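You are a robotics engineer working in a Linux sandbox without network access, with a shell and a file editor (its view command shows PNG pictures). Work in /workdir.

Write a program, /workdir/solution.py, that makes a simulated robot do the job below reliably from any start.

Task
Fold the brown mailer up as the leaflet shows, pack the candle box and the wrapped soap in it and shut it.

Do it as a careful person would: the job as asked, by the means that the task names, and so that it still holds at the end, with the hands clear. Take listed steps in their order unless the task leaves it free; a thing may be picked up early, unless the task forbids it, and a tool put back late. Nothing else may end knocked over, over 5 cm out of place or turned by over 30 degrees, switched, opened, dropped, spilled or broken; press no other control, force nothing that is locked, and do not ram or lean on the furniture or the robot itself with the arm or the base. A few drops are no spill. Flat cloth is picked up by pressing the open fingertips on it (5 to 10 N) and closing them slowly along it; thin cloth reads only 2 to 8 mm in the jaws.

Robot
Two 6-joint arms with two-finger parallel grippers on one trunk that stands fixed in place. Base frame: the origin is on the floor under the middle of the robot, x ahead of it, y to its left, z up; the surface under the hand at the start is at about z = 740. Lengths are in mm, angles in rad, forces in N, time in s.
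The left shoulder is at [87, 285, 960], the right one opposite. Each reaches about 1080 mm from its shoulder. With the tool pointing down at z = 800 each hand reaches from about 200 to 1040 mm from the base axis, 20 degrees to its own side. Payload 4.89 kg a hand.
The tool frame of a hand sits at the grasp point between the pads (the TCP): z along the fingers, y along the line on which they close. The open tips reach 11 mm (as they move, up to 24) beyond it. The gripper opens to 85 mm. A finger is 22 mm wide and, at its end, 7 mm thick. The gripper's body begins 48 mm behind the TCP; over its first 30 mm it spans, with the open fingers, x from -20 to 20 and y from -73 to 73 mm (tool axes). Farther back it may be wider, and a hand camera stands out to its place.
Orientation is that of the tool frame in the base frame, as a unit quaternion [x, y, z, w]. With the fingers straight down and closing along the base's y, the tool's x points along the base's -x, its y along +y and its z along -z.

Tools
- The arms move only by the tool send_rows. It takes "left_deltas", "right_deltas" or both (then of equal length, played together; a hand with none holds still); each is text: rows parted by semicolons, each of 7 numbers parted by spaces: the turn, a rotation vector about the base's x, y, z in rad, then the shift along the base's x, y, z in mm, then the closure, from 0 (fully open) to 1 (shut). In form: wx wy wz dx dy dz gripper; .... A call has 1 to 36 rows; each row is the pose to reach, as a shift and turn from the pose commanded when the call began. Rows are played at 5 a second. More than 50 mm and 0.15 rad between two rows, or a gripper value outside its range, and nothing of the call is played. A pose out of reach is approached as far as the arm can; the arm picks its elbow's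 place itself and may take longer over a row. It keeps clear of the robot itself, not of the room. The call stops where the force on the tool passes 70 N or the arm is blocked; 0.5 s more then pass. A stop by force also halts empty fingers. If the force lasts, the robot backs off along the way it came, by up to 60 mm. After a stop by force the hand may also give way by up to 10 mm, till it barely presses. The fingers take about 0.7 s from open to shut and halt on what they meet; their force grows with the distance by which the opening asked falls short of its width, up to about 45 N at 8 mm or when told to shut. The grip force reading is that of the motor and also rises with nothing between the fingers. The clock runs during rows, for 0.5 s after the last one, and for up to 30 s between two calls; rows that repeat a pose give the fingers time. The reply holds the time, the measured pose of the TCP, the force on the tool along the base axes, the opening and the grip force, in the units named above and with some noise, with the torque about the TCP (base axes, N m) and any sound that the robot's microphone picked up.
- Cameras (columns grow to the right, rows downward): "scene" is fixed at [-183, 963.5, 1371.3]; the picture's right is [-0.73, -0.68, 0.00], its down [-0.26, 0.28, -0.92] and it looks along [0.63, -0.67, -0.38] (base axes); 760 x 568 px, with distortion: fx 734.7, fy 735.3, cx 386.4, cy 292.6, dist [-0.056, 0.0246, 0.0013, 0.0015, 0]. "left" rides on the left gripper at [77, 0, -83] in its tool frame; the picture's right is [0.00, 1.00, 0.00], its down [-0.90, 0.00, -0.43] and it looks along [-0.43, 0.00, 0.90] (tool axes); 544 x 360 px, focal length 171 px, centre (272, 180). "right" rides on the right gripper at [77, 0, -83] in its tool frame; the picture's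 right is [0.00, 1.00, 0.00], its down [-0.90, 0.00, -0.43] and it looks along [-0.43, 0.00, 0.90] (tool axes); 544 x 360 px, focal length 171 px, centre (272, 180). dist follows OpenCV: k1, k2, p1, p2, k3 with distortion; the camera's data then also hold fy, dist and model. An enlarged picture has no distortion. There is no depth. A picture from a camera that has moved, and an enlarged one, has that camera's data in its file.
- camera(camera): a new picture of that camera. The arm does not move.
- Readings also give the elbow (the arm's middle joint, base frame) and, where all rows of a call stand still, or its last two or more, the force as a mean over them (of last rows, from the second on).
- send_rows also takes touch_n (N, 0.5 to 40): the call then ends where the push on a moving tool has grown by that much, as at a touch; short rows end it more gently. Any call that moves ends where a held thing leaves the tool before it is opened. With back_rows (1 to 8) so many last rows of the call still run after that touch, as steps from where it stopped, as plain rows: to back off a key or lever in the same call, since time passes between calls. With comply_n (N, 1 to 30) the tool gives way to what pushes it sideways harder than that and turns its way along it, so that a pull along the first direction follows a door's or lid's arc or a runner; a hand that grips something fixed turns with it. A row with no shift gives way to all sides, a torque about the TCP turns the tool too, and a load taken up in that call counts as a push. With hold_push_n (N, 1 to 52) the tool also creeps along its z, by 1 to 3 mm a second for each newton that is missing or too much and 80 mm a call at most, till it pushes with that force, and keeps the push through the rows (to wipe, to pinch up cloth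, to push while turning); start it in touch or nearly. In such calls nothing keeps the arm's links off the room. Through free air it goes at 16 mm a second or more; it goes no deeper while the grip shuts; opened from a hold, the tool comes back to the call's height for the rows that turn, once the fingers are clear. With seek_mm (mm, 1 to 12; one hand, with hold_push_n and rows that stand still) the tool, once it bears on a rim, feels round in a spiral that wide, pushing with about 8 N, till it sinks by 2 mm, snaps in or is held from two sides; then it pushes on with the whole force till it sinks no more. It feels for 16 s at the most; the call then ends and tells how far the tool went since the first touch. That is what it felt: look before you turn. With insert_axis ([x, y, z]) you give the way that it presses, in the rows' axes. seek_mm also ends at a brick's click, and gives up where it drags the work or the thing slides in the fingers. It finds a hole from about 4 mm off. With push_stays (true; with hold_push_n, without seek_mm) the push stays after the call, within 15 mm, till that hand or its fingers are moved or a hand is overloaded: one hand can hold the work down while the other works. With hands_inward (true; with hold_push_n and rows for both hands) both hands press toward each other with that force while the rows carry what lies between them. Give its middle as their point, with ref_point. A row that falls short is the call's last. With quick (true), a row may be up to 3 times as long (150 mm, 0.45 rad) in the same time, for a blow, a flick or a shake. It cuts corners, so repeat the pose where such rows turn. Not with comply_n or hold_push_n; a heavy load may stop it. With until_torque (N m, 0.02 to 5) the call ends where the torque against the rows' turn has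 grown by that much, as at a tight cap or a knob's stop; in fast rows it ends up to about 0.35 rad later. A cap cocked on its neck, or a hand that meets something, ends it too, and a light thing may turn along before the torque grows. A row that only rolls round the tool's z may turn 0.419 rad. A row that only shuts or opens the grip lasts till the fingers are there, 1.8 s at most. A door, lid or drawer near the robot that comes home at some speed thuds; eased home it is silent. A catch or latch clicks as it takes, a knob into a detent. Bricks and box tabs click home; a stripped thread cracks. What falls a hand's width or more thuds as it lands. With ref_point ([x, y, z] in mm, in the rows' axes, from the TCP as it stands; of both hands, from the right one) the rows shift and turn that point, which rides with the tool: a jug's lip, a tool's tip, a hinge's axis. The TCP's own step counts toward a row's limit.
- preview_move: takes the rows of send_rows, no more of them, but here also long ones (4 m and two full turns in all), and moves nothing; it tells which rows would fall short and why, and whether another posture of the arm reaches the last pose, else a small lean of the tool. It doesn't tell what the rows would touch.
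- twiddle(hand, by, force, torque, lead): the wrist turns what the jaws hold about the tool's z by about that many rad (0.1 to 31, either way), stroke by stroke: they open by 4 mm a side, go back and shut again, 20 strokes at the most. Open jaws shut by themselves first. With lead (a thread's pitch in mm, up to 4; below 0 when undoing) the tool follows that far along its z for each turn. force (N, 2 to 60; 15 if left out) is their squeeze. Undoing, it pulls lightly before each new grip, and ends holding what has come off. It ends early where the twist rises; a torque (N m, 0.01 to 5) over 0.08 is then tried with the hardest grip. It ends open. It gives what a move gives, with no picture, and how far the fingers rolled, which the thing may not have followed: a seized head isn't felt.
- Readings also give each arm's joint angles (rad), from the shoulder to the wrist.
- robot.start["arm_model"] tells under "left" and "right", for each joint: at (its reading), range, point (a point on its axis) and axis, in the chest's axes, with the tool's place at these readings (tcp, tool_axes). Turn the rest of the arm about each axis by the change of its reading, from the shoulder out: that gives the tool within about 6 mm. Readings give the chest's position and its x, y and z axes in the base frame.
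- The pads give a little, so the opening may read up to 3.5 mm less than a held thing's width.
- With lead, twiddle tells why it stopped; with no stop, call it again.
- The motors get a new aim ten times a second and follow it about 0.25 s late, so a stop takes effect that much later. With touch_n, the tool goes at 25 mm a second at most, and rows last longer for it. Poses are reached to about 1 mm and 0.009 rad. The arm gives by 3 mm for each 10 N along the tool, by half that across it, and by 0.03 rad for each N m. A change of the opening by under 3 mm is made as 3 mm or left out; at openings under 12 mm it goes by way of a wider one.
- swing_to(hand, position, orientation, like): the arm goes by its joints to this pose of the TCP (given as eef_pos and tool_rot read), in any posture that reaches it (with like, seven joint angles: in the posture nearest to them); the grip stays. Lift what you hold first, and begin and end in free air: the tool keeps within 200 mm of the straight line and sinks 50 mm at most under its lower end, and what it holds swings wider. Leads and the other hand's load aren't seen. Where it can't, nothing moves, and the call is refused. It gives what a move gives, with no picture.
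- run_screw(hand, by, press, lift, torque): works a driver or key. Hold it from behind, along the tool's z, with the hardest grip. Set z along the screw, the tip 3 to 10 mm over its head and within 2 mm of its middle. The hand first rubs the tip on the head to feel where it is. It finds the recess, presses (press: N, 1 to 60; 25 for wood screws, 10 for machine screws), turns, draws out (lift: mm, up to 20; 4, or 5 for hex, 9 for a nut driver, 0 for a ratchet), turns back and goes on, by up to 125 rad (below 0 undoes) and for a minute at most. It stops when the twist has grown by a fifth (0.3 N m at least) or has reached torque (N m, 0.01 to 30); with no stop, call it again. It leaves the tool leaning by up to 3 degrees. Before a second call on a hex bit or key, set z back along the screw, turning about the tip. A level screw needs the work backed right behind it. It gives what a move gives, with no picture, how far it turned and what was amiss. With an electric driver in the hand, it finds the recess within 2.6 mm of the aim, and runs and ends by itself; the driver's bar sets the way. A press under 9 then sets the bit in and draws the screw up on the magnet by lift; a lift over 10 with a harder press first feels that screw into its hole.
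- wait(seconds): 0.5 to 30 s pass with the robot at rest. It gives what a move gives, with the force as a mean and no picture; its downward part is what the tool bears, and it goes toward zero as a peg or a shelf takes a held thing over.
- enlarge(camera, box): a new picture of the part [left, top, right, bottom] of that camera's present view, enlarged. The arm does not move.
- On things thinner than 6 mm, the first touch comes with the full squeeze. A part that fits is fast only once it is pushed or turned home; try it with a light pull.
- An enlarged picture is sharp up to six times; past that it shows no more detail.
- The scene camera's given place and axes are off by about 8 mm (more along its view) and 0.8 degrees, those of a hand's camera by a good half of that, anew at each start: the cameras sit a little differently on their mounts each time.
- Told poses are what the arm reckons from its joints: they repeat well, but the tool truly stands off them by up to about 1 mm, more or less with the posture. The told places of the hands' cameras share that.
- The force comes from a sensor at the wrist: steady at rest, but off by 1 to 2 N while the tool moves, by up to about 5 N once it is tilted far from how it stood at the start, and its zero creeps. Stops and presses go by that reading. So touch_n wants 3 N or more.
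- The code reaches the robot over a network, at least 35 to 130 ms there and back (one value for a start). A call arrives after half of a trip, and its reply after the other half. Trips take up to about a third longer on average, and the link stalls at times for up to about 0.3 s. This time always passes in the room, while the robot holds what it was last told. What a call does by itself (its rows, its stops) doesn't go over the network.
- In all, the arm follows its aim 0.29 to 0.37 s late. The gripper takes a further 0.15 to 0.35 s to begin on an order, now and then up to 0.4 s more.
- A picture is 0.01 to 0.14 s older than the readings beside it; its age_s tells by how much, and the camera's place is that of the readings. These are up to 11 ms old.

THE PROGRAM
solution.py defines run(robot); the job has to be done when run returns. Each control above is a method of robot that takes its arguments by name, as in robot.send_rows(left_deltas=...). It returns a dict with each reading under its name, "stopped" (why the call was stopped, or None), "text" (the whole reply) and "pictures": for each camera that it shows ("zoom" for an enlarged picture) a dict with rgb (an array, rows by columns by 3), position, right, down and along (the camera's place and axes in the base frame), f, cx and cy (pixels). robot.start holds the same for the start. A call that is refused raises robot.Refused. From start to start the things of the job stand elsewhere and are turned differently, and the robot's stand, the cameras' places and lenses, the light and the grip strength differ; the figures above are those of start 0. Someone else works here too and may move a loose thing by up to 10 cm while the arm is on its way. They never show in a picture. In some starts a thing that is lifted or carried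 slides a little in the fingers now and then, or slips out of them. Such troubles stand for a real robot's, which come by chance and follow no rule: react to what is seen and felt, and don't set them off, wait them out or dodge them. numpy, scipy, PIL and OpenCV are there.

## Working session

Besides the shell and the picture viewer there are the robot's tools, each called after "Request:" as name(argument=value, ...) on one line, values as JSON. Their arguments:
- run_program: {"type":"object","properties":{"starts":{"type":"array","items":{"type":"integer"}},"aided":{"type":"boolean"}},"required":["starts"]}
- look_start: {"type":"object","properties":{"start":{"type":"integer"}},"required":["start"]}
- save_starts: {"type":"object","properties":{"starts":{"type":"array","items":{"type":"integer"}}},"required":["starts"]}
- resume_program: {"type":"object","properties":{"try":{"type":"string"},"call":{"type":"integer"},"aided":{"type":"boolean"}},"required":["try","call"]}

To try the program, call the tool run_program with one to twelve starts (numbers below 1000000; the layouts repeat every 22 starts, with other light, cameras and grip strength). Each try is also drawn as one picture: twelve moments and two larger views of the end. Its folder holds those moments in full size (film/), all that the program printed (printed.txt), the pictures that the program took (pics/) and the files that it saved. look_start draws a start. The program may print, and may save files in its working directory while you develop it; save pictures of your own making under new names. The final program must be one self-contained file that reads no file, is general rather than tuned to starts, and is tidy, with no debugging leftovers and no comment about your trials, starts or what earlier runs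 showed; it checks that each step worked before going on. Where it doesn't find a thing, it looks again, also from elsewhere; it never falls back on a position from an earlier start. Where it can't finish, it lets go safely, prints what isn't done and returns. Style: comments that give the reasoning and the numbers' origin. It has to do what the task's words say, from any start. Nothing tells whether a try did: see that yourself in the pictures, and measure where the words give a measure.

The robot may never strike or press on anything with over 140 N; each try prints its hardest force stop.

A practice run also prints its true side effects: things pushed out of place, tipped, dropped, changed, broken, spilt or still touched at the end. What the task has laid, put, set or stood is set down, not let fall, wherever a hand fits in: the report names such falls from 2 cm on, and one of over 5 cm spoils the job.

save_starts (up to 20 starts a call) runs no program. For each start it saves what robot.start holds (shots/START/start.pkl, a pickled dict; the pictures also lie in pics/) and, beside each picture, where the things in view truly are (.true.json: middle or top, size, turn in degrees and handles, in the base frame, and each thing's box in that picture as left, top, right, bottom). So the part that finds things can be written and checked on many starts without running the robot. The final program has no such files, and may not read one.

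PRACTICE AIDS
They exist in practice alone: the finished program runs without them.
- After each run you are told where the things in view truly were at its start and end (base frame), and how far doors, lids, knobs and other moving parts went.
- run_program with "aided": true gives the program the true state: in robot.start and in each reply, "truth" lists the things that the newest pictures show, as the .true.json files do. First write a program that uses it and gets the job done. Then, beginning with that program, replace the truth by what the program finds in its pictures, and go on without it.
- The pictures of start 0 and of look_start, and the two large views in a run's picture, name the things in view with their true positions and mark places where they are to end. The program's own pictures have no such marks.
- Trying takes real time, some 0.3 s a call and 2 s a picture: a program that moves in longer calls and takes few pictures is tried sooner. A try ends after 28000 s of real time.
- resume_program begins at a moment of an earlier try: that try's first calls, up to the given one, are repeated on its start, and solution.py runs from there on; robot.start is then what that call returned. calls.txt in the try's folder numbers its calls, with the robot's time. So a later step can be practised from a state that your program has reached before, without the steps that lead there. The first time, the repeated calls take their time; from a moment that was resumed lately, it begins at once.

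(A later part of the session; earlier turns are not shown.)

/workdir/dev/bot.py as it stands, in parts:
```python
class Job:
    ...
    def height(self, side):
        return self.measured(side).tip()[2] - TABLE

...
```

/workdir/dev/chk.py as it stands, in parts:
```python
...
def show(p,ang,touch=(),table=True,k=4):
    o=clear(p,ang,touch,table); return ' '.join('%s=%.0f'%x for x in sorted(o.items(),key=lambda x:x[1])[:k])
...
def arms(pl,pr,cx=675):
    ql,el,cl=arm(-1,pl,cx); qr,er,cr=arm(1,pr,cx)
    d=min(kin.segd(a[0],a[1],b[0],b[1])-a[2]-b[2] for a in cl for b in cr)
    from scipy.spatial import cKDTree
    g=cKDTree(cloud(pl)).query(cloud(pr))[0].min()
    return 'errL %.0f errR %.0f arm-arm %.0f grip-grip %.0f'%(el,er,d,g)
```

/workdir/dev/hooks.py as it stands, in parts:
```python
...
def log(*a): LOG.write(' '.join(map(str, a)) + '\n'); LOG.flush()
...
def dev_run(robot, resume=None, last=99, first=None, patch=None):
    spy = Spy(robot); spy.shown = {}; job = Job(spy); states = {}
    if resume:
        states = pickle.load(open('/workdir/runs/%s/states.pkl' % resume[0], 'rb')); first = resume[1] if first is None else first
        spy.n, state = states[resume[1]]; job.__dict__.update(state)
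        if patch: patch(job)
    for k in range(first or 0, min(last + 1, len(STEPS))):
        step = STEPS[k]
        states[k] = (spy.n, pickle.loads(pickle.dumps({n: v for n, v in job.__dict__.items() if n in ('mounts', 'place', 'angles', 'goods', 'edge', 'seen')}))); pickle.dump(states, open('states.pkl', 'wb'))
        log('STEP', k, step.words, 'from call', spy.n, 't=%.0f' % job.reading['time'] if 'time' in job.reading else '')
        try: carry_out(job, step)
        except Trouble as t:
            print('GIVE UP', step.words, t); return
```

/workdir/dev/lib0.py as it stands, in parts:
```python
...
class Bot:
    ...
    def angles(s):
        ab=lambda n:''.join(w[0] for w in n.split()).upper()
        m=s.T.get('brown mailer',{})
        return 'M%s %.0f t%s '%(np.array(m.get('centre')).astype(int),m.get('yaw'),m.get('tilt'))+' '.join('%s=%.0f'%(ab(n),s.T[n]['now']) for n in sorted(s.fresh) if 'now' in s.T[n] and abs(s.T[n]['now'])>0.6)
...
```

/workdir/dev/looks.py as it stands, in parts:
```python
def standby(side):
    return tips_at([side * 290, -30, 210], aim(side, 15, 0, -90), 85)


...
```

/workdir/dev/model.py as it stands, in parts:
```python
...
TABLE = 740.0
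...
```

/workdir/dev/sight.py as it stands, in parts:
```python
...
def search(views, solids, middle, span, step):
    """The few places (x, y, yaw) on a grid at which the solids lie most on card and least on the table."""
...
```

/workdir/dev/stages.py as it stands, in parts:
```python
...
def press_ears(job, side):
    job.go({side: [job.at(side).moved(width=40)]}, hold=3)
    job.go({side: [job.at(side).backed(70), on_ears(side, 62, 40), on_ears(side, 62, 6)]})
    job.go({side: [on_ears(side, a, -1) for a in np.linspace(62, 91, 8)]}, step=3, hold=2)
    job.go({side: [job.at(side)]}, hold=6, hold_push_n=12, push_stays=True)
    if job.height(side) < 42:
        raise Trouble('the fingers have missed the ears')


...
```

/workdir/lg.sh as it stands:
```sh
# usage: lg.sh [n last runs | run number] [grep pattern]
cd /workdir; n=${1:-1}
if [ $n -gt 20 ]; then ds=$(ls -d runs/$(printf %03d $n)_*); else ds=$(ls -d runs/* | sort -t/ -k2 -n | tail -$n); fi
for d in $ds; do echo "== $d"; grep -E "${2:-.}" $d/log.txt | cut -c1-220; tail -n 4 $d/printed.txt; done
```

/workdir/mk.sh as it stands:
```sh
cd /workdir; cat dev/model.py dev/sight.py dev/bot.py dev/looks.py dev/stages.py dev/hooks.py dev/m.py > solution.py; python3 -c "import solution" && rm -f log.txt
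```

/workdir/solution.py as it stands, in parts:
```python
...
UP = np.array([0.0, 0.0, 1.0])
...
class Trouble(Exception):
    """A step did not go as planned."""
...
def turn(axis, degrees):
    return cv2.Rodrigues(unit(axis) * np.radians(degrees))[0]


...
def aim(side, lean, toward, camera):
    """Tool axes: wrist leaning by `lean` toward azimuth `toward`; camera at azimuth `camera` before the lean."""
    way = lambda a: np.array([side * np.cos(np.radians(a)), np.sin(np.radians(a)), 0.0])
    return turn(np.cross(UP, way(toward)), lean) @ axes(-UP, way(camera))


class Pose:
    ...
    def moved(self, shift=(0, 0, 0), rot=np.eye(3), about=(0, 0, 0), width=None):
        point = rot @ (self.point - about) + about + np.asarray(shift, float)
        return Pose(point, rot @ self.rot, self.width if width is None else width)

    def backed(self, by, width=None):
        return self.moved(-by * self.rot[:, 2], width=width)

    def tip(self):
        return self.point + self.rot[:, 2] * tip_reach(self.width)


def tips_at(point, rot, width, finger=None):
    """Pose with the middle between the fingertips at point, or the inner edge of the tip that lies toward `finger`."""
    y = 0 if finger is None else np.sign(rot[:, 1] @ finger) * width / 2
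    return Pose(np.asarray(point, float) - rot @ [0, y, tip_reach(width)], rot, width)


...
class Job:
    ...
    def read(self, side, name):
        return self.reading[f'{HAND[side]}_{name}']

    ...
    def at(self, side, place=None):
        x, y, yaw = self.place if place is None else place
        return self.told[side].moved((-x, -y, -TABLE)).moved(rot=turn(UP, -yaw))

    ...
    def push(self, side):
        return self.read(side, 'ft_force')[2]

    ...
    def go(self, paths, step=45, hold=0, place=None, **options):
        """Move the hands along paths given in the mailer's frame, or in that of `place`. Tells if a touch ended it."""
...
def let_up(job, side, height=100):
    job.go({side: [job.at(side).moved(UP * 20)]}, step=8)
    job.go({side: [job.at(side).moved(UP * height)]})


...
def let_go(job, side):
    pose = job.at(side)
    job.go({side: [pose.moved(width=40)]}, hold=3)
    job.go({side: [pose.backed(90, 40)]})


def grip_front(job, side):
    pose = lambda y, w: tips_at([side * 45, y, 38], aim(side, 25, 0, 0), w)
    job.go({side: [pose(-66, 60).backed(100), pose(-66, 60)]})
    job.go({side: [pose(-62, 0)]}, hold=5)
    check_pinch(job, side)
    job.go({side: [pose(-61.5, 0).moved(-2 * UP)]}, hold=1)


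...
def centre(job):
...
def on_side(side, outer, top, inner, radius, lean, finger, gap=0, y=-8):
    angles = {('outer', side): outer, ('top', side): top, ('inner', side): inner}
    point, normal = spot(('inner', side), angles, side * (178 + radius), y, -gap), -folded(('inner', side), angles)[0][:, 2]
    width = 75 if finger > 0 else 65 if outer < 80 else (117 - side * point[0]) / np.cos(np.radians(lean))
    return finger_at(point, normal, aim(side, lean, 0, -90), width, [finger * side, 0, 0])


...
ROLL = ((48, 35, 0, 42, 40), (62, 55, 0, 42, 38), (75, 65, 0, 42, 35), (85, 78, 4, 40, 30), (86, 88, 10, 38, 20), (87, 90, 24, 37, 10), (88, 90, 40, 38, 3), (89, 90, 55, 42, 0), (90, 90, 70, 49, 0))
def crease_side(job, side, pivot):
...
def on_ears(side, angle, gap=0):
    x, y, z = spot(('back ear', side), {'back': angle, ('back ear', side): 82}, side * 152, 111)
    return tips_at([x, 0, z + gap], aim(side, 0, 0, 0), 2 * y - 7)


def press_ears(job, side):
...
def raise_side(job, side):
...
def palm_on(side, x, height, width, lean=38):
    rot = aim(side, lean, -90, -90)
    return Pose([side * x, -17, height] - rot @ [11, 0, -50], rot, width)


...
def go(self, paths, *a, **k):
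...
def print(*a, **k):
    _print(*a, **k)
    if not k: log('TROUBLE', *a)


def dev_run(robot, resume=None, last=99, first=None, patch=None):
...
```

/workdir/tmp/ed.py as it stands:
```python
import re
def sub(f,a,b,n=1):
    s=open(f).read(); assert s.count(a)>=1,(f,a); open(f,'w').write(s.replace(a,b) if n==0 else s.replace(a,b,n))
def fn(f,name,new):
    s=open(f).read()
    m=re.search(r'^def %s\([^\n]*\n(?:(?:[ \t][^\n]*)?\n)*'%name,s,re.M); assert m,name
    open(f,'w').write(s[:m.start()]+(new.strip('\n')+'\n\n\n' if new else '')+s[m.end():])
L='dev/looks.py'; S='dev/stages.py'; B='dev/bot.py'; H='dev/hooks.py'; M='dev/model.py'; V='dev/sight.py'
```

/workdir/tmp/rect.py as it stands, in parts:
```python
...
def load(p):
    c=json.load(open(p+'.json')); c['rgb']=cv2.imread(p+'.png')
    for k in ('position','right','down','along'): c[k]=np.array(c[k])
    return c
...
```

```bash
cd /workdir && sed -n '/STEP 7/,$p' runs/054_start8/log.txt | cut -c1-170 | head -34; echo =======; sed -n '/STEP 7/,$p' runs/054_start3/log.txt | cut -c1-170 | sed -n '9,46p'; grep STEP runs/054_start*/log.txt | grep -E "STEP (3|7|8)"
```

```text
STEP 7 roll and latch the right wall from call 120 t=276
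  grip_front:2 #121 l[-45 -66 38] F[1 0 -1] w60 g0 (-0) d[1 -1 0] 
  grip_front:3 #122 l[-45 -62 39] F[1 0 2] w3 g48 (0) d[-0 -1 0] F=90
  grip_front:5 #123 l[-45 -62 39] F[1 -1 7] w3 g48 (0) d[-0 -1 0] 
  crease_side:6 #124 l[-48 -61 50] F[1 -0 -1] w3 g48 | r[226 -8 31] F[1 -2 0] w85 g0 d[-1 -0 0] F=88 Lo=4
  crease_side:8 #125 r[196 -8 30] F[1 -1 0] w85 g0 (-2) d[-1 -0 0] 
  crease_side:9 #126 l[-45 -62 39] F[0 -1 6] w3 g48 (-0) d[-1 -0 0] Ri=2 Rt=2 F=90 Ro=4
  crease_side:10 #127 r[152 -7 115] F[1 -1 -1] w85 g0 (6) d[-1 -0 0] Ri=8 Rt=9 Ro=41
  crease_side:11 #128 r[51 -7 84] F[3 -0 7] w76 g3 (6) d[-2 1 0] Ri=11 Rt=48 Ro=90 Rfe=91 Rbe=98
  crease_side:12 #129 r[160 -8 104] F[0 -2 -0] w75 g0 (5) d[-1 -0 0] Rt=22 Ro=47 Rfe=87 Rbe=85
  press_ears:1 #130 l[-46 -61 40] F[1 0 -1] w40 g0 (-0) d[-1 -0 0] F=79
  press_ears:2 #131 l[-111 -0 71] F[1 0 0] w81 g0 (0) d[-1 -0 0] 
  press_ears:3 #132 l[-112 0 51] F[-0 0 6] w20 g0 (0) d[-1 -0 0] 
  press_ears:4 #133 l[-112 0 50] F[-1 -0 12] w20 g0 (0) d[-1 -0 0] 
  raise_side:3 #134 r[94 -8 64] F[3 -1 2] w56 g0 (12) d[-1 -0 0] Rt=62 Ri=11 Ro=90 Rfe=90 Rbe=90
  fold_side:9 #135 l[-112 -0 51] F[-1 0 3] w20 g0 (2) d[-1 -0 0] 
  fold_side:10 #136 r[100 -8 20] F[-1 0 2] w34 g1 (4) d[-1 -0 0] Ri=60 Rt=98 F=91
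  latch:4 #137 r[97 -8 20] F[-1 0 0] w31 g1 (4) d[-0 -0 0] Ri=59
  squeeze:1 #138 r[105 -8 22] F[-0 -1 4] w9 g26 (5) d[-0 1 0] Ri=110 Rt=70 Lfe=83 Lbe=81
  squeeze:4 #139 r[105 -8 20] F[0 -0 0] w24 g0 (5) d[-0 1 0] 
  latch:6 #140 r[105 37 20] F[1 0 -2] w24 g0 (5) d[-0 1 0] B=89
  squeeze:1 #141 r[105 37 20] F[1 1 -1] w9 g53 (5) d[-0 -0 0] 
  squeeze:4 #142 r[105 37 19] F[-0 -0 -2] w24 g1 (5) d[-0 -0 0] Ri=101
  latch:8 #143 r[113 37 19] F[-3 -1 8] w25 g6 (9) d[6 2 -1] Ri=103 Lfe=78 B=83
  latch:11 #144 r[113 36 17] F[-2 -2 30] w25 g5 (7) d[6 2 -1] 
  latch:11 #145 r[113 36 17] F[-1 -2 45] w25 g6 (7) d[6 2 -1] 
  latch:11 #146 r[113 36 16] F[-1 -2 53] w25 g5 (6) d[6 2 -1] 
  latch:11 #147 r[113 36 16] F[1 -5 61] w26 g6 (6) d[6 2 -1] 
  latch:11 #148 r[113 36 16] F[1 -5 63] w26 g5 (6) d[6 2 -1] 
  latch:11 #149 r[113 36 16] F[1 -5 65] w26 g5 (6) d[6 2 -1] 
  latch:16 #151 r[105 37 19] F[0 1 -0] w24 g0 (2) d[6 1 -2] 
  latch:17 #152 r[105 -13 83] F[1 -0 -1] w40 g0 (3) d[6 1 -1] 
TROUBLE Trying to roll and latch the right wall: the tabs have not clicked home.
  retreat:10 #153 r[105 -13 83] F[1 -0 -1] w40 g0 (3) d[6 1 -1] 
=======
  crease_side:11 #136 r[51 -8 83] F[2 1 6] w76 g2 (8) d[-3 2 0] Ri=10 Rt=49 Ro=90 Rfe=92 Rbe=99
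  crease_side:12 #137 r[160 -8 103] F[-1 1 -0] w75 g0 (7) d[-2 1 0] Rt=22 Ro=47 Rfe=86 Rbe=88
  press_ears:1 #138 l[-47 -61 40] F[0 -1 1] w40 g0 (0) d[-2 1 0] F=76 Rfe=84
  press_ears:2 #139 l[-111 -1 70] F[0 -0 1] w81 g0 (-0) d[-2 1 0] 
  press_ears:3 #140 l[-111 1 51] F[0 -1 6] w20 g0 (-1) d[-2 1 0] Rfe=88
  press_ears:4 #141 l[-111 1 51] F[-0 -2 11] w21 g0 (0) d[-2 1 0] 
  raise_side:3 #142 r[93 -8 64] F[1 2 1] w56 g0 (11) d[-2 1 0] Rt=62 Ri=11 Ro=90 Rfe=90 Rbe=90
  fold_side:9 #143 l[-112 1 51] F[0 0 4] w20 g0 (1) d[-2 1 0] 
  fold_side:10 #144 r[100 -8 20] F[-2 0 1] w34 g1 (6) d[-2 1 0] Ri=84 Ro=89 Rt=76 F=91
  latch:4 #145 r[97 -8 20] F[-1 1 0] w31 g1 (6) d[-2 1 0] 
  squeeze:1 #146 r[105 -8 20] F[1 -2 2] w9 g50 (5) d[0 2 0] Ri=111 Rt=69 Lfe=82 Lbe=85
  squeeze:4 #147 r[105 -8 20] F[-2 -0 -0] w24 g0 (5) d[0 2 0] Ri=102
  latch:6 #148 r[106 37 22] F[2 0 4] w24 g2 (4) d[5 10 4] Ro=90 Rt=65 Lfe=77 Lbe=82 B=89
  squeeze:1 #149 r[105 36 21] F[1 -2 4] w10 g48 (5) d[1 13 2] Ri=115 Lfe=81
  squeeze:4 #150 r[105 36 21] F[-2 2 -0] w24 g1 (7) d[1 13 1] Ri=106 B=82
  latch:8 #151 r[113 36 18] F[-7 -1 10] w24 g3 (7) d[3 14 1] Ri=109 Rt=70
  latch:11 #152 r[113 36 17] F[-4 -3 30] w24 g2 (6) d[3 14 1] Lfe=79
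  latch:11 #153 r[113 36 16] F[-3 -3 45] w24 g1 (5) d[3 14 1] 
  latch:11 #154 r[113 35 16] F[-3 -2 55] w24 g2 (5) d[3 14 1] 
  latch:11 #155 r[113 35 16] F[-2 -2 61] w24 g0 (5) d[3 14 1] 
  latch:11 #156 r[113 35 15] F[-1 -4 64] w24 g1 (4) d[3 14 1] 
  latch:11 #157 r[113 35 15] F[-1 -4 64] w24 g1 (4) d[3 14 1] 
  latch:16 #158 r[105 37 20] F[-2 1 -2] w24 g1 (7) d[3 14 1] Ri=104 Rt=64
  latch:17 #159 r[105 -13 85] F[-1 1 -1] w40 g0 (4) d[10 -1 -5] Ri=66 Lfe=73 Rt=42 Ro=55 Rbe=88
TROUBLE Trying to roll and latch the right wall: the tabs have not clicked home.
  retreat:10 #160 r[105 -13 84] F[-1 1 -1] w40 g0 (5) d[10 -1 -5] Ro=52
  retreat:11 #161 r[105 -57 200] F[-0 1 -1] w40 g0 (5) d[10 -1 -5] B=78
  retreat:10 #162 l[-111 1 55] F[-1 -1 5] w40 g0 (-1) d[9 -4 -4] F=88 B=68 Rfe=85
  retreat:11 #163 l[-111 -1 182] F[0 0 0] w40 g0 (-1) d[9 -4 -4] 
  look:4 #164 r[290 -31 210] F[-1 0 -0] w85 g0 | l[-290 -30 211] F[1 -1 1] w85 g0 d[9 -4 -4] 
  LOOK look 675.9 -5.8 -94.5 err -0.1 1.2 -0.5 F=76/88 L=-0/-1 Rbe=90/88 Lbe=84/83 Rfe=92/84 Lfe=83/72 B=67/68 Ro=50/51 Rt=64/41 Ri=45/66
  grip_front:2 #167 l[-45 -66 38] F[-0 -2 1] w59 g0 (-0) d[1 0 0] F=76
  grip_front:3 #168 l[-45 -63 38] F[0 -2 1] w3 g45 (0) d[-1 -1 0] F=90 Rfe=87
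  grip_front:5 #169 l[-45 -61 38] F[1 -2 5] w3 g45 (-0) d[-1 0 0] 
  press_ears:1 #170 l[-46 -61 40] F[0 -1 1] w40 g0 (-0) d[-1 0 -1] F=76 Rfe=84
  press_ears:2 #171 l[-112 -0 74] F[0 -0 1] w81 g0 (0) d[-1 0 -1] 
  press_ears:3 #172 l[-112 -0 51] F[0 -0 6] w22 g0 (0) d[-1 0 -1] F=86 B=87
  press_ears:4 #173 l[-111 0 46] F[-1 -1 9] w22 g0 (0) d[-1 0 -1] B=91 F=91 L=-4
runs/054_start0/log.txt:STEP 3 fold the front wall from call 28 t=49
runs/054_start0/log.txt:STEP 7 roll and latch the right wall from call 108 t=268
runs/054_start1/log.txt:STEP 3 fold the front wall from call 95 t=171
runs/054_start1/log.txt:STEP 7 roll and latch the right wall from call 175 t=386
runs/054_start1/log.txt:STEP 8 roll and latch the left wall from call 207 t=480
runs/054_start3/log.txt:STEP 3 fold the front wall from call 48 t=79
runs/054_start3/log.txt:STEP 7 roll and latch the right wall from call 128 t=293
runs/054_start3/log.txt:STEP 8 roll and latch the left wall from call 234 t=561
runs/054_start4/log.txt:STEP 3 fold the front wall from call 62 t=115
runs/054_start4/log.txt:STEP 7 roll and latch the right wall from call 142 t=329
runs/054_start4/log.txt:STEP 8 roll and latch the left wall from call 174 t=417
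runs/054_start8/log.txt:STEP 3 fold the front wall from call 38 t=68
runs/054_start8/log.txt:STEP 7 roll and latch the right wall from call 120 t=276
runs/054_start9/log.txt:STEP 3 fold the front wall from call 64 t=119
runs/054_start9/log.txt:STEP 7 roll and latch the right wall from call 144 t=334
runs/054_start9/log.txt:STEP 8 roll and latch the left wall from call 209 t=510
```

View /workdir/start0/pics/000_scene.png

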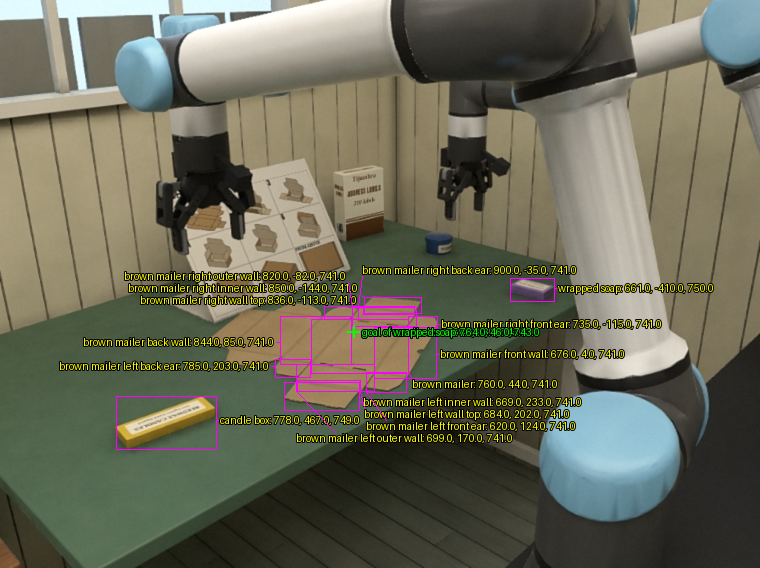

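```bash
cd /workdir && for s in 3 9 4; do echo == $s; grep -B1 -A9 'STEP 8' runs/054_start$s/log.txt | cut -c1-200; done
```

```text
== 3
  LOOK look 706.2 3.8 -89.0 err 0.2 0.8 -0.0 F=88/87 L=-1/-1 Rbe=89/90 Lbe=82/79 Rfe=90/90 Lfe=80/58 B=88/92 Ro=93/90 Rt=85/92 Ri=85/87
STEP 8 roll and latch the left wall from call 234 t=561
  grip_front:2 #235 l[-45 -66 38] F[-0 -2 0] w62 g0 (-0) d[1 -0 0] B=88
  grip_front:3 #236 l[-46 -62 38] F[0 -2 1] w3 g44 (-0) d[1 -0 0] F=90
  grip_front:5 #237 l[-46 -62 38] F[-0 -3 7] w3 g45 (-0) d[1 -0 0] 
  centre:7 #238 l[-46 -61 38] F[1 1 5] w3 g45 (-0) d[0 1 0] 
  let_go:2 #239 l[-47 -61 40] F[-0 -1 0] w40 g0 (0) d[0 1 0] 
  let_go:3 #240 l[-85 -61 119] F[-0 -1 0] w40 g0 (-0) d[0 1 0] 
  look:4 #241 r[289 -30 210] F[-1 0 -0] w85 g0 | l[-291 -30 210] F[0 -1 0] w85 g0 d[0 1 0] 
  LOOK look 681.6 0.6 -89.8 err 0.6 0.6 0.2 F=89/90 L=-0/-1 Rbe=89/90 Lbe=80/79 Rfe=90/90 Lfe=80/58 B=88/88 Ro=93/90 Rt=85/92 Ri=85/87
  grip_front:2 #244 r[45 -66 37] F[-1 1 0] w59 g0 (1) d[1 -1 -0] 
== 9
  LOOK look 699.2 -8.2 -91.6 err 0.2 -0.2 0.4 F=87/87 L=-0/-0 Rbe=90/90 Lbe=87/84 Rfe=90/90 Lfe=89/66 B=88/88 Ro=91/90 Rt=100/92 Ri=85/88
STEP 8 roll and latch the left wall from call 209 t=510
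  grip_front:2 #210 r[45 -65 38] F[-0 0 1] w60 g0 (0) d[-0 -0 -0] 
  grip_front:3 #211 r[45 -62 38] F[-0 -0 0] w3 g43 (0) d[1 -0 -0] F=90
  grip_front:5 #212 r[45 -62 38] F[-1 -1 5] w3 g43 (0) d[1 -0 -0] 
  crease_side:6 #213 r[49 -62 43] F[0 -1 4] w3 g43 | l[-226 -8 30] F[-1 1 1] w85 g0 d[2 -0 -0] 
  crease_side:8 #214 l[-196 -8 30] F[-1 -0 0] w85 g0 (4) d[2 -0 -0] 
  crease_side:9 #215 r[45 -62 38] F[-2 -0 5] w3 g43 (-0) d[1 -0 -0] Li=2 Lt=2 Lo=4
  crease_side:10 #216 l[-151 -8 115] F[-1 0 -0] w85 g0 (6) d[1 -0 -0] Lt=12
  crease_side:11 #217 l[-50 -8 80] F[-1 0 0] w75 g0 (7) d[1 -0 -0] 
  crease_side:12 #218 l[-161 -8 104] F[-0 0 0] w75 g0 (7) d[1 -0 -0] 
== 4
  LOOK look 690.5 -0.9 -88.2 err 0.5 0.1 -0.2 F=90/91 L=-2/-1 Rbe=90/90 Lbe=84/80 Rfe=90/90 Lfe=90/77 B=88/88 Ro=91/90 Rt=100/93 Ri=85/86
STEP 8 roll and latch the left wall from call 174 t=417
  grip_front:2 #175 r[45 -66 38] F[-0 -1 0] w59 g0 (0) d[0 -1 0] 
  grip_front:3 #176 r[45 -62 38] F[-0 -1 0] w3 g38 (0) d[-1 -2 0] 
  grip_front:5 #177 r[45 -61 38] F[-1 -1 4] w3 g38 (0) d[-1 -1 0] 
  crease_side:6 #178 r[49 -61 44] F[-1 -1 3] w3 g38 | l[-226 -8 31] F[-1 1 0] w85 g0 d[0 -1 0] 
  crease_side:8 #179 l[-196 -8 31] F[-2 2 0] w85 g0 (3) d[0 -1 0] 
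  crease_side:9 #180 r[45 -61 38] F[-1 -2 4] w3 g38 (-0) d[0 0 0] Li=2 Lt=2 Lo=5
  crease_side:10 #181 l[-151 -8 115] F[-3 2 -1] w85 g0 (6) d[0 1 0] Li=13 F=88 Lt=30 Lfe=80 Lo=28
  crease_side:11 #182 l[-51 -8 83] F[-3 2 5] w76 g2 (6) d[0 0 0] Li=10 Lt=51 F=90 Lo=90 Lfe=90 Lbe=90
  crease_side:12 #183 l[-160 -9 104] F[-1 2 -0] w75 g0 (4) d[0 -1 0] Lt=23 Lo=46 Lfe=87 Lbe=84
```

```bash
cd /workdir && cp -r dev old/dev3 && cat > tmp/e1.py <<'EOF'
exec(open('tmp/ed.py').read())
fn(S,'squeeze','''
def squeeze(job, side, pose):
    job.go({side: [pose(13), pose(0)]}, step=1.5, hold=4)
    if not 6 < job.read(side, 'grip_width') < 16:
        raise Trouble('the double wall is not between the fingers')


def astride_wall(side, width):
    return tips_at([side * 104.9, -8, 20], aim(side, 0, 0, -90), width)
''')
fn(S,'latch','''
def latch(job, side):
    swung = lambda height, angle: palm_on(side, 105, height, 24).moved(rot=turn((0, -side, 0), angle), about=(side * 105, -17, height))
    job.go({side: [astride_wall(side, 24)]}, hold=3)
    job.go({side: [swung(71, 0)]}, step=6)
    squeeze(job, side, partial(palm_on, side, 104.9, 71))
    job.go({side: [swung(71, 0)]}, hold=3)
    job.go({side: [swung(64, 0)] + [swung(64, a) for a in np.linspace(2, 12, 6)]}, step=2, hold=1)
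    for force in (35, 48, 56, 62, 64, 64):
        try:
            job.go({side: [job.at(side).moved(-UP * 0.42 * (force - job.push(side)))]}, step=2, hold=8)
        except Trouble:
            pass
        if job.clicked and force > 35:
            break
    job.go({side: [swung(72, 0)]}, step=6)
    job.go({side: [palm_on(side, 105, 72, 40).backed(80)]})
    if not job.clicked:
        raise Trouble('the tabs have not clicked home')
''')
fn(S,'fold_side','''
def push_ears_in(job, side):
    pose = lambda x, z: tips_at([side * x, 0, z], aim(side, 10, 0, 0), 40)
    job.go({side: [pose(165, 110), pose(165, 30)]})
    job.go({side: [pose(110, 30), pose(110, 30), pose(130, 30), pose(150, 110)]}, step=15)


def roll_side(job, side):
    if side == 1:
        press_ears(job, -side)
    raise_side(job, side)
    if side == 1:
        job.go({-side: [job.at(-side).moved(UP * 6.6)]}, hold=1)
    job.go({side: [on_side(side, *k, -1) for k in ROLL[4:]]}, step=5, hold=1)
    job.go({side: [astride_wall(side, 30).moved((-side * 8, 0, 0))]}, step=3)
    squeeze(job, side, partial(astride_wall, side))
    if side == 1:
        let_up(job, -side, 40)
        grip_front(job, -side)


def fold_side(job, side):
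    centre(job)
    grip_front(job, -side)
    job.clicked = False
    outer = job.angles.get(('outer', side), 0)
    if outer < 25:
        push_ears_in(job, side)
        crease_side(job, side, 241 if side == 1 else 110)
    if outer < 80:
        roll_side(job, side)
    else:
        job.go({side: [astride_wall(side, 50).moved(UP * 90), astride_wall(side, 50)]}, step=15)
        squeeze(job, side, partial(astride_wall, side))
    latch(job, side)
    let_go(job, -side)
    job.angles.update({'front': 89.5, 'back': 89.5, ('front ear', side): 89.5, ('back ear', side): 89.5})
''')
EOF
python3 tmp/e1.py
cat > dev/m.py <<'EOF'


def run(robot):
    dev_run(robot, resume=('054_start0', 7), last=8)
EOF
sh mk.sh; cat > tmp/c.py <<'EOF'
import sys; sys.path.insert(0,'/workdir'); sys.path.insert(0,'/workdir/dev')
import solution as s
from chk import *
ang={'front':90,'back':76,('front ear',1):70,('back ear',1):70,('front ear',-1):84,('back ear',-1):84}
pose = lambda x, z: s.tips_at([x, 0, z], s.aim(1, 10, 0, 0), 40)
gf=s.tips_at([-45, -61.5, 38], s.aim(-1, 25, 0, 0), 0)
for x,z in ((165,110),(165,30),(110,30),(150,110)): print(x,z,show(pose(x,z),ang),arms(gf,pose(x,z)))
print(arms(gf,s.astride_wall(1,9)), arms(gf.backed(100),s.astride_wall(1,9)))
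EOF
python3 tmp/c.py; rm -f log.txt
```

```text
165 110 wingR=47 back earR=61 front earR=65 front=76 errL 0 errR 0 arm-arm 217 grip-grip 174
165 30 topR=25 innerR=25 outerR=25 table=28 errL 0 errR 0 arm-arm 206 grip-grip 163
110 30 front earR=-1 back earR=-1 front=17 wingR=23 errL 0 errR 0 arm-arm 153 grip-grip 109
150 110 wingR=46 back earR=55 front earR=58 lid=67 errL 0 errR 0 arm-arm 203 grip-grip 160
errL 0 errR 0 arm-arm 125 grip-grip 95 errL 0 errR 0 arm-arm 166 grip-grip 126
```

```bash
cd /workdir && cat > tmp/e1.py <<'EOF'
exec(open('tmp/ed.py').read())
sub(H,'''    if resume:
''','''    if resume:
        if '*' in resume[0]:
            import glob
            def far(d):
                try: st = pickle.load(open(d + '/states.pkl', 'rb'))[resume[1]][1]
                except Exception: return 1e9
                t = float(re.search(r'STEP %d .* t=(\\d+)' % resume[1], open(d + '/log.txt').read())[1])
                return np.linalg.norm(standby(1).moved((*st['place'][:2], TABLE), turn(UP, -90)).point - robot.start['right_eef_pos']) + abs(t - robot.start['time']) / 5
            resume = (os.path.basename(min(glob.glob('/workdir/runs/' + resume[0]), key=far)), resume[1]); log('RESUME', resume)
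''')
EOF
python3 tmp/e1.py; cat > dev/m.py <<'EOF'


def run(robot):
    dev_run(robot, resume=('054_*', 7), last=8)
EOF
sh mk.sh
```

```text
(no output)
```

Request:
resume_program(try="054_start0", call=108, aided=true)

```text
start 0: the program ran to its end; ended at 457 s after 69 calls; force stops 0; side effects: none; picture: runs/055_start0/film.png
truly, at the start (base frame, mm): brown mailer middle [760.0, 44.0, 741.0], turned -64.0 degrees; candle box middle [778.0, 467.0, 749.0], turned 83.0 degrees; brown mailer inside top [764.0, 46.0, 743.0], turned -64.0 degrees; wrapped soap middle [661.0, -410.0, 750.0], turned 5.0 degrees; brown mailer right front ear middle [735.0, -115.0, 741.0], turned to -0.0 degrees (shut 90.0, open 0.0); brown mailer right wall top middle [836.0, -113.0, 741.0], turned to 0.0 degrees (shut 90.0, open 0.0); brown mailer right inner wall middle [850.0, -144.0, 741.0], turned to 0.0 degrees (shut 90.0, open 0.0); brown mailer right outer wall middle [820.0, -82.0, 741.0], turned to 0.0 degrees (shut 90.0, open 0.0); brown mailer front wall middle [676.0, 4.0, 741.0], turned to 0.0 degrees (shut 90.0, open 0.0); brown mailer right back ear middle [900.0, -35.0, 741.0], turned to 0.0 degrees (shut 90.0, open 0.0); brown mailer left inner wall middle [669.0, 233.0, 741.0], turned to 0.0 degrees (shut 90.0, open 0.0); brown mailer left wall top middle [684.0, 202.0, 741.0], turned to 0.0 degrees (shut 90.0, open 0.0); brown mailer back wall middle [844.0, 85.0, 741.0], turned to -0.0 degrees (shut 90.0, open 0.0); brown mailer left back ear middle [785.0, 203.0, 741.0], turned to 0.0 degrees (shut 90.0, open 0.0); brown mailer left front ear middle [620.0, 124.0, 741.0], turned to -0.0 degrees (shut 90.0, open 0.0); brown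 mailer left outer wall middle [699.0, 170.0, 741.0], turned to 0.0 degrees (shut 90.0, open 0.0)
truly, at the end (base frame, mm): brown mailer middle [682.0, 3.0, 741.0], turned -90.0 degrees; candle box middle [778.0, 467.0, 749.0], turned 83.0 degrees; brown mailer inside top [686.0, 3.0, 743.0], turned -90.0 degrees; wrapped soap middle [661.0, -410.0, 750.0], turned 5.0 degrees; brown mailer left lid wing middle [741.0, 123.0, 865.0], turned to 11.5 degrees (shut 90.0, open 0.0); brown mailer right lid wing middle [744.0, -118.0, 865.0], turned to 0.5 degrees (shut 90.0, open 0.0); brown mailer left wall top middle [683.0, 108.0, 804.0], turned to 93.7 degrees (shut 90.0, open 0.0); brown mailer right wall top middle [681.0, -102.0, 804.0], turned to 93.6 degrees (shut 90.0, open 0.0); brown mailer left outer wall middle [683.0, 112.0, 773.0], turned to 89.6 degrees (shut 90.0, open 0.0); brown mailer right outer wall middle [681.0, -106.0, 773.0], turned to 89.6 degrees (shut 90.0, open 0.0); brown mailer left inner wall middle [683.0, 104.0, 773.0], turned to 85.6 degrees (shut 90.0, open 0.0); brown mailer right inner wall middle [681.0, -98.0, 773.0], turned to 85.8 degrees (shut 90.0, open 0.0); brown mailer tuck flap middle [745.0, 3.0, 952.0], turned to 1.0 degrees (shut 90.0, open 0.0); brown mailer lid middle [745.0, 3.0, 864.0], turned to 0.2 degrees (shut 90.0, open 0.0); brown mailer front wall middle [620.0, 3.0, 773.0], turned to 89.8 degrees (shut 90.0, open 0.0); brown mailer back wall middle [744.0, 3.0, 773.0], turned to 89.3 degrees (shut 90.0, open 0.0)
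truly, parts that move: brown mailer right front ear turns from 90 (shut) to 0 (open) degrees: -0 at the start, -12.1 to 160.8 on the way, 89.5 at the end; brown mailer right wall top turns from 90 (shut) to 0 (open) degrees: 0 at the start, -0.1 to 94.9 on the way, 93.6 at the end; brown mailer right inner wall turns from 90 (shut) to 0 (open) degrees: 0 at the start, 0 to 114.2 on the way, 85.8 at the end; brown mailer right outer wall turns from 90 (shut) to 0 (open) degrees: 0 at the start, 0 to 90.4 on the way, 89.6 at the end; brown mailer front wall turns from 90 (shut) to 0 (open) degrees: 0 at the start, 0 to 143.5 on the way, 89.8 at the end; brown mailer right back ear turns from 90 (shut) to 0 (open) degrees: 0 at the start, -17.5 to 161.8 on the way, 89.5 at the end; brown mailer left inner wall turns from 90 (shut) to 0 (open) degrees: 0 at the start, 0 to 108.8 on the way, 85.6 at the end; brown mailer left wall top turns from 90 (shut) to 0 (open) degrees: 0 at the start, -0.3 to 98.5 on the way, 93.7 at the end
```

```bash
cd /workdir && sh lg.sh 1 | cut -c1-170
```

```text
== runs/055_start0
RESUME ('054_start0', 7)
STEP 7 roll and latch the right wall from call 108 t=268
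  grip_front:2 #109 l[-45 -67 37] F[-1 -1 -0] w60 g0 (0) d[-0 -0 0] F=67 Lfe=84 Lbe=85 B=66 Rfe=84 Rbe=84
  grip_front:3 #110 l[-45 -62 39] F[-2 -0 2] w3 g40 (0) d[-1 -1 0] F=90
  grip_front:5 #111 l[-45 -62 39] F[-1 -2 7] w3 g40 (0) d[-1 -1 0] 
  push_ears_i:2 #112 r[165 -1 30] F[0 1 1] w40 g0 (7) d[-1 -1 0] 
  push_ears_i:3 #113 r[151 -0 110] F[-1 0 -0] w40 g0 (7) d[-1 -1 0] 
  crease_side:6 #114 l[-48 -62 50] F[0 -1 -0] w3 g40 | r[226 -8 30] F[-1 2 1] w85 g0 d[-1 -1 0] F=87 Lo=4
  crease_side:8 #115 r[196 -8 31] F[-1 1 0] w85 g0 (-1) d[-1 -1 0] 
  crease_side:9 #116 l[-45 -63 38] F[-0 -2 7] w3 g40 (0) d[-1 -1 0] Ri=2 Rt=2 F=90 Ro=4
  crease_side:10 #117 r[152 -8 115] F[-0 2 0] w85 g0 (7) d[-1 -0 0] Ri=8 Rt=9 Ro=40
  crease_side:11 #118 r[51 -8 82] F[1 2 6] w76 g2 (7) d[-2 -0 0] Ri=11 Rt=49 Ro=90 Rfe=90 Rbe=99
  crease_side:12 #119 r[161 -8 104] F[-1 2 0] w75 g0 (8) d[-1 -0 0] Rt=23 Ro=47 Rfe=86 Rbe=84
  press_ears:1 #120 l[-46 -62 40] F[-0 -1 -0] w40 g0 (0) d[-1 -0 0] F=76 Rfe=84
  press_ears:2 #121 l[-111 0 71] F[0 0 0] w81 g0 (0) d[-1 -0 0] 
  press_ears:3 #123 l[-111 0 51] F[1 -1 7] w21 g0 (1) d[-1 4 -1] Rfe=87
  press_ears:4 #124 l[-111 0 49] F[1 -2 10] w22 g0 (0) d[-1 4 -1] 
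  raise_side:3 #125 r[94 -8 63] F[1 3 2] w56 g0 (12) d[-1 4 -1] Rt=63 Ri=10 Ro=90 Rfe=90 Rbe=90
  roll_side:5 #126 l[-111 -0 49] F[0 -0 1] w22 g0 (2) d[-1 4 -1] 
  roll_side:6 #127 r[101 -8 20] F[-2 1 2] w34 g1 (2) d[-1 4 -1] Ri=86 Rt=76 F=91
  roll_side:7 #128 r[97 -8 20] F[-1 -0 1] w30 g1 (3) d[-0 4 -1] Ri=83 Ro=89 Lfe=82 Lbe=82
  squeeze:1 #129 r[106 -9 20] F[2 1 1] w10 g36 (3) d[1 5 -1] Ri=111 Rt=69 Lfe=80 Lbe=80
  let_up:1 #130 l[-111 0 74] F[0 -0 -0] w21 g0 (1) d[-0 4 -1] 
  let_up:2 #131 l[-111 -0 115] F[0 -0 -0] w21 g0 (0) d[1 4 0] B=83
  grip_front:2 #132 l[-45 -66 37] F[-0 -1 -0] w61 g0 (0) d[-0 4 0] 
  grip_front:3 #133 l[-45 -61 37] F[1 2 0] w3 g40 (2) d[-0 2 0] F=89
  grip_front:5 #134 l[-45 -60 37] F[-0 1 3] w3 g40 (2) d[-0 2 0] 
  latch:2 #135 r[105 -9 19] F[-1 0 0] w24 g0 (5) d[-0 1 0] Ri=104 Rt=66
  latch:3 #136 r[105 36 19] F[-2 -0 1] w24 g1 (6) d[-0 1 0] Ri=108 Rt=64
  squeeze:1 #137 r[105 37 19] F[-2 -1 -1] w9 g45 (8) d[1 1 0] Ri=114
  latch:5 #138 r[105 36 19] F[-2 1 -0] w24 g0 (6) d[-0 1 0] Ri=107
  latch:6 #139 r[113 36 18] F[-9 -0 9] w24 g2 (5) d[1 1 -1] Ri=110 Rt=70
      >> heard: click, click
  latch:9 #140 r[113 36 15] F[-9 -2 26] w24 g1 (5) d[1 1 -1] Ri=85 Rt=95 B=87
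  latch:9 #141 r[113 35 14] F[-6 -5 45] w24 g1 (4) d[1 1 -1] 
  latch:14 #142 r[105 37 20] F[-1 1 0] w24 g0 (6) d[-0 1 0] 
  latch:15 #143 r[106 -14 84] F[-1 2 -1] w40 g0 (8) d[-0 1 0] 
  let_go:2 #144 l[-46 -61 38] F[-0 -1 0] w40 g0 (-1) d[-0 -0 0] 
  let_go:3 #145 l[-84 -61 117] F[0 -1 -0] w40 g0 (-1) d[-0 -0 0] 
  look:4 #146 r[290 -30 210] F[-0 1 -0] w85 g0 | l[-291 -30 209] F[0 -1 -0] w85 g0 d[-0 -0 0] 
  LOOK look 682.1 3.1 -90.2 err 1.1 0.1 -0.2 F=89/90 L=-1/-0 Rbe=90/90 Lbe=81/80 Rfe=90/90 Lfe=85/80 B=89/88 Ro=93/90 Rt=85/94 Ri=85/86
STEP 8 roll and latch the left wall from call 148 t=377
  grip_front:2 #149 r[45 -67 37] F[-0 1 0] w60 g0 (-0) d[0 -1 0] 
  grip_front:3 #150 r[46 -63 38] F[-1 1 1] w3 g40 (-0) d[0 -1 0] 
  grip_front:5 #151 r[45 -61 38] F[0 1 5] w3 g40 (-0) d[-1 -0 0] 
  push_ears_i:2 #152 l[-165 1 29] F[-0 -1 0] w40 g0 (8) d[0 -0 0] 
  push_ears_i:3 #153 l[-150 0 109] F[0 -0 -0] w40 g0 (6) d[1 -0 -1] Lw=12 Lfe=84 Lbe=84
  crease_side:6 #154 r[50 -62 43] F[-1 1 5] w3 g40 | l[-226 -8 29] F[-1 -1 0] w85 g0 d[1 -0 0] 
  crease_side:8 #155 l[-196 -8 29] F[-1 -1 -0] w85 g0 (5) d[1 -0 0] 
  crease_side:9 #156 r[46 -62 38] F[2 -1 9] w3 g40 (-0) d[0 -0 0] Li=2 Lt=2 Lo=4
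  crease_side:10 #157 l[-151 -8 113] F[-2 -1 -1] w85 g1 (7) d[0 -0 0] Li=8 Lt=9 Lo=41 Lfe=86
  crease_side:11 #158 l[-50 -8 81] F[-2 -0 5] w76 g2 (7) d[2 1 -1] Li=10 Lt=54 Lo=90 Lfe=90 Lbe=90 Lw=15
  crease_side:12 #159 l[-161 -8 103] F[-0 -1 -0] w75 g0 (6) d[0 -0 0] Li=2 Lt=28 Lw=10 Lo=63 Lfe=88 Lbe=87
  raise_side:3 #160 l[-94 -8 62] F[-3 -0 2] w56 g0 (6) d[1 -0 -1] Lt=65 Li=10 Lo=90 Lfe=90 Lbe=90 Lw=12
  roll_side:6 #161 l[-100 -8 19] F[1 -0 3] w34 g2 (6) d[0 -0 0] Li=60 Lt=98
  roll_side:7 #162 l[-96 -8 19] F[2 -1 1] w30 g0 (7) d[0 -0 0] Li=58
  squeeze:1 #163 l[-106 -8 21] F[-0 1 4] w9 g40 (7) d[-1 -0 0] Li=109 Lt=71
  latch:2 #164 l[-104 -8 19] F[-0 0 0] w24 g0 (7) d[0 -0 0] Li=101 Lt=78
  latch:3 #165 l[-105 38 19] F[-0 -2 1] w24 g0 (7) d[0 -0 0] 
  squeeze:1 #166 l[-105 38 18] F[-1 -2 1] w9 g44 (6) d[0 -0 0] 
  latch:5 #167 l[-105 38 18] F[-0 -2 1] w24 g0 (6) d[0 -0 0] Lt=80
      >> heard: click, click
  latch:6 #168 l[-113 37 17] F[5 -1 10] w25 g6 (6) d[0 -0 0] Li=97 Lt=83
  latch:9 #169 l[-112 37 15] F[3 -4 30] w25 g4 (5) d[0 -0 0] Li=86 Lt=94
  latch:9 #170 l[-112 37 15] F[2 -5 44] w24 g2 (5) d[0 -0 0] 
  latch:14 #171 l[-105 37 19] F[-0 -2 1] w24 g0 (6) d[0 -0 0] 
  latch:15 #172 l[-105 -13 83] F[-0 -2 1] w40 g0 (7) d[0 -0 0] 
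  let_go:2 #173 r[46 -62 39] F[-1 1 0] w40 g0 (1) d[0 -0 0] 
  let_go:3 #174 r[84 -62 118] F[-0 1 1] w40 g0 (1) d[0 -0 0] 
  look:4 #175 r[290 -30 210] F[-1 1 0] w85 g0 | l[-290 -30 209] F[-0 -0 0] w85 g0 d[0 -0 0] 
  LOOK look 683.1 2.8 -90.4 err 1.1 -0.2 -0.4 F=89/90 L=-2/1 Rbe=90/90 Lbe=90/90 Rfe=90/90 Lfe=90/90 B=92/88 Ro=93/90 Rt=85/94 Ri=85/86 Lo=92/90 Lt=100/94 Li=85/86
```

```bash
cd /workdir && cat > tmp/c.py <<'EOF'
import sys; sys.path.insert(0,'/workdir'); sys.path.insert(0,'/workdir/dev')
import solution as s
from chk import *
gf=s.tips_at([-45, -61.5, 38], s.aim(-1, 25, 0, 0), 0)
for lean,tw,w,y in ((10,0,40,0),(15,-90,40,0),(20,-70,30,0),(15,-70,24,0),(20,-70,24,0)):
  pose = lambda x, z: s.tips_at([x, y, z], s.aim(1, lean, tw, 0), w)
  print(lean,tw,w)
  for b,lid in ((90,0),(70,0)):
    ang={'front':90,'back':b,'lid':lid,('front ear',1):84,('back ear',1):84,('front ear',-1):84,('back ear',-1):84}
    for x,z in ((165,110),(165,30),(110,30),(150,110)): print('  ',b,x,z,show(pose(x,z),ang),arms(gf,pose(x,z)))
for a in (62,86,88,91): print(a, s.on_ears(-1,a).tip(), s.on_ears(-1,a).width)
EOF
python3 tmp/c.py; rm -f log.txt
```

```text
10 0 40
   90 165 110 wingR=13 tuck=52 lid=62 front earR=69 errL 0 errR 0 arm-arm 217 grip-grip 174
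   90 165 30 wingR=17 topR=25 innerR=25 outerR=25 errL 0 errR 0 arm-arm 206 grip-grip 163
   90 110 30 front earR=-1 back earR=-1 wingR=-1 lid=12 errL 0 errR 0 arm-arm 153 grip-grip 109
   90 150 110 wingR=8 tuck=44 lid=49 front earR=61 errL 0 errR 0 arm-arm 203 grip-grip 160
   70 165 110 wingR=62 back earR=64 front earR=69 front=76 errL 0 errR 0 arm-arm 217 grip-grip 174
   70 165 30 topR=25 innerR=25 outerR=25 table=28 errL 0 errR 0 arm-arm 206 grip-grip 163
   70 110 30 back earR=-1 front earR=-1 front=17 outerR=25 errL 0 errR 0 arm-arm 153 grip-grip 109
   70 150 110 back earR=56 front earR=61 wingR=61 front=67 errL 0 errR 0 arm-arm 203 grip-grip 160
15 -90 40
   90 165 110 wingR=26 lid=59 front earR=63 tuck=64 errL 0 errR 0 arm-arm 191 grip-grip 147
   90 165 30 outerR=20 topR=20 innerR=20 wingR=21 errL 0 errR 0 arm-arm 180 grip-grip 140
   90 110 30 front earR=-1 back earR=-1 front=-1 base=20 errL 0 errR 0 arm-arm 125 grip-grip 85
   90 150 110 wingR=23 lid=46 tuck=50 front earR=53 errL 0 errR 0 arm-arm 177 grip-grip 133
   70 165 110 front earR=63 back earR=67 wingR=71 front=71 errL 0 errR 0 arm-arm 191 grip-grip 147
   70 165 30 outerR=20 topR=20 innerR=20 table=23 errL 0 errR 0 arm-arm 180 grip-grip 140
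   70 110 30 front earR=-1 back earR=-1 front=-1 base=20 errL 0 errR 0 arm-arm 125 grip-grip 85
   70 150 110 front earR=53 back earR=59 front=62 wingR=70 errL 0 errR 0 arm-arm 177 grip-grip 133
20 -70 30
   90 165 110 wingR=36 front earR=64 lid=69 front=74 errL 0 errR 0 arm-arm 204 grip-grip 161
   90 165 30 topR=19 innerR=19 outerR=19 table=22 errL 0 errR 0 arm-arm 194 grip-grip 156
   90 110 30 front earR=-1 back earR=-1 front=-0 outerR=19 errL 0 errR 0 arm-arm 139 grip-grip 101
   90 150 110 wingR=33 front earR=55 lid=56 tuck=62 errL 0 errR 0 arm-arm 190 grip-grip 147
   70 165 110 front earR=64 back earR=69 front=74 wingR=77 errL 0 errR 0 arm-arm 204 grip-grip 161
   70 165 30 topR=19 innerR=19 outerR=19 table=22 errL 0 errR 0 arm-arm 194 grip-grip 156
   70 110 30 front earR=-1 back earR=-1 front=-0 outerR=19 errL 0 errR 0 arm-arm 139 grip-grip 101
   70 150 110 front earR=55 back earR=61 front=65 wingR=76 errL 0 errR 0 arm-arm 190 grip-grip 147
15 -70 24
   90 165 110 wingR=32 front earR=66 lid=66 tuck=72 errL 0 errR 0 arm-arm 202 grip-grip 159
   90 165 30 topR=21 innerR=22 outerR=22 wingR=22 errL 0 errR 0 arm-arm 191 grip-grip 152
   90 110 30 front earR=-1 back earR=-1 front=6 wingR=19 errL 0 errR 0 arm-arm 137 grip-grip 97
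   90 150 110 wingR=30 lid=53 front earR=57 tuck=58 errL 0 errR 0 arm-arm 188 grip-grip 145
   70 165 110 front earR=66 back earR=67 front=77 wingR=78 errL 0 errR 0 arm-arm 202 grip-grip 159
   70 165 30 topR=21 innerR=22 outerR=22 table=24 errL 0 errR 0 arm-arm 191 grip-grip 152
   70 110 30 front earR=-1 back earR=-1 front=6 outerR=21 errL 0 errR 0 arm-arm 137 grip-grip 97
   70 150 110 front earR=57 back earR=59 front=68 wingR=77 errL 0 errR 0 arm-arm 188 grip-grip 145
20 -70 24
   90 165 110 wingR=38 front earR=65 lid=70 back earR=74 errL 0 errR 0 arm-arm 204 grip-grip 161
   90 165 30 topR=20 innerR=20 outerR=20 table=23 errL 0 errR 0 arm-arm 194 grip-grip 156
   90 110 30 front earR=-1 back earR=-1 front=3 outerR=20 errL 0 errR 0 arm-arm 139 grip-grip 101
   90 150 110 wingR=36 front earR=56 lid=57 tuck=63 errL 0 errR 0 arm-arm 190 grip-grip 147
   70 165 110 front earR=65 back earR=68 front=76 wingR=80 errL 0 errR 0 arm-arm 204 grip-grip 161
   70 165 30 topR=20 innerR=20 outerR=20 table=23 errL 0 errR 0 arm-arm 194 grip-grip 156
   70 110 30 front earR=-1 back earR=-1 front=3 outerR=20 errL 0 errR 0 arm-arm 139 grip-grip 101
   70 150 110 front earR=56 back earR=60 front=68 wingR=78 errL 0 errR 0 arm-arm 190 grip-grip 147
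62 [-111.5    0.    67.1] 80.28833280324301
86 [-111.5    0.    54.1] 30.04744330396784
88 [-111.5    0.    52.6] 26.426556699664957
91 [-111.5    0.    50.2] 21.20119062759528
```

```bash
cd /workdir && cat > tmp/e1.py <<'EOF'
exec(open('tmp/ed.py').read())
sub(S,"tips_at([side * x, 0, z], aim(side, 10, 0, 0), 40)","tips_at([side * x, 0, z], aim(side, 12, -65, 0), 26)")
sub(S,'''    job.go({side: [on_ears(side, a, -1) for a in np.linspace(62, 91, 8)]}, step=3, hold=2)
    job.go({side: [job.at(side)]}, hold=6, hold_push_n=12, push_stays=True)
    if job.height(side) < 42:
''','''    job.go({side: [on_ears(side, a, -1) for a in np.linspace(62, 91, 8)] + [on_ears(side, 91, -3)]}, step=3, hold=2)
    if job.push(side) < 3:
''')
sub(S,"job.go({-side: [job.at(-side).moved(UP * 6.6)]}, hold=1)","job.go({-side: [on_ears(-side, 91, 3)]}, hold=1)")
EOF
python3 tmp/e1.py; sh mk.sh
```

```text
(no output)
```

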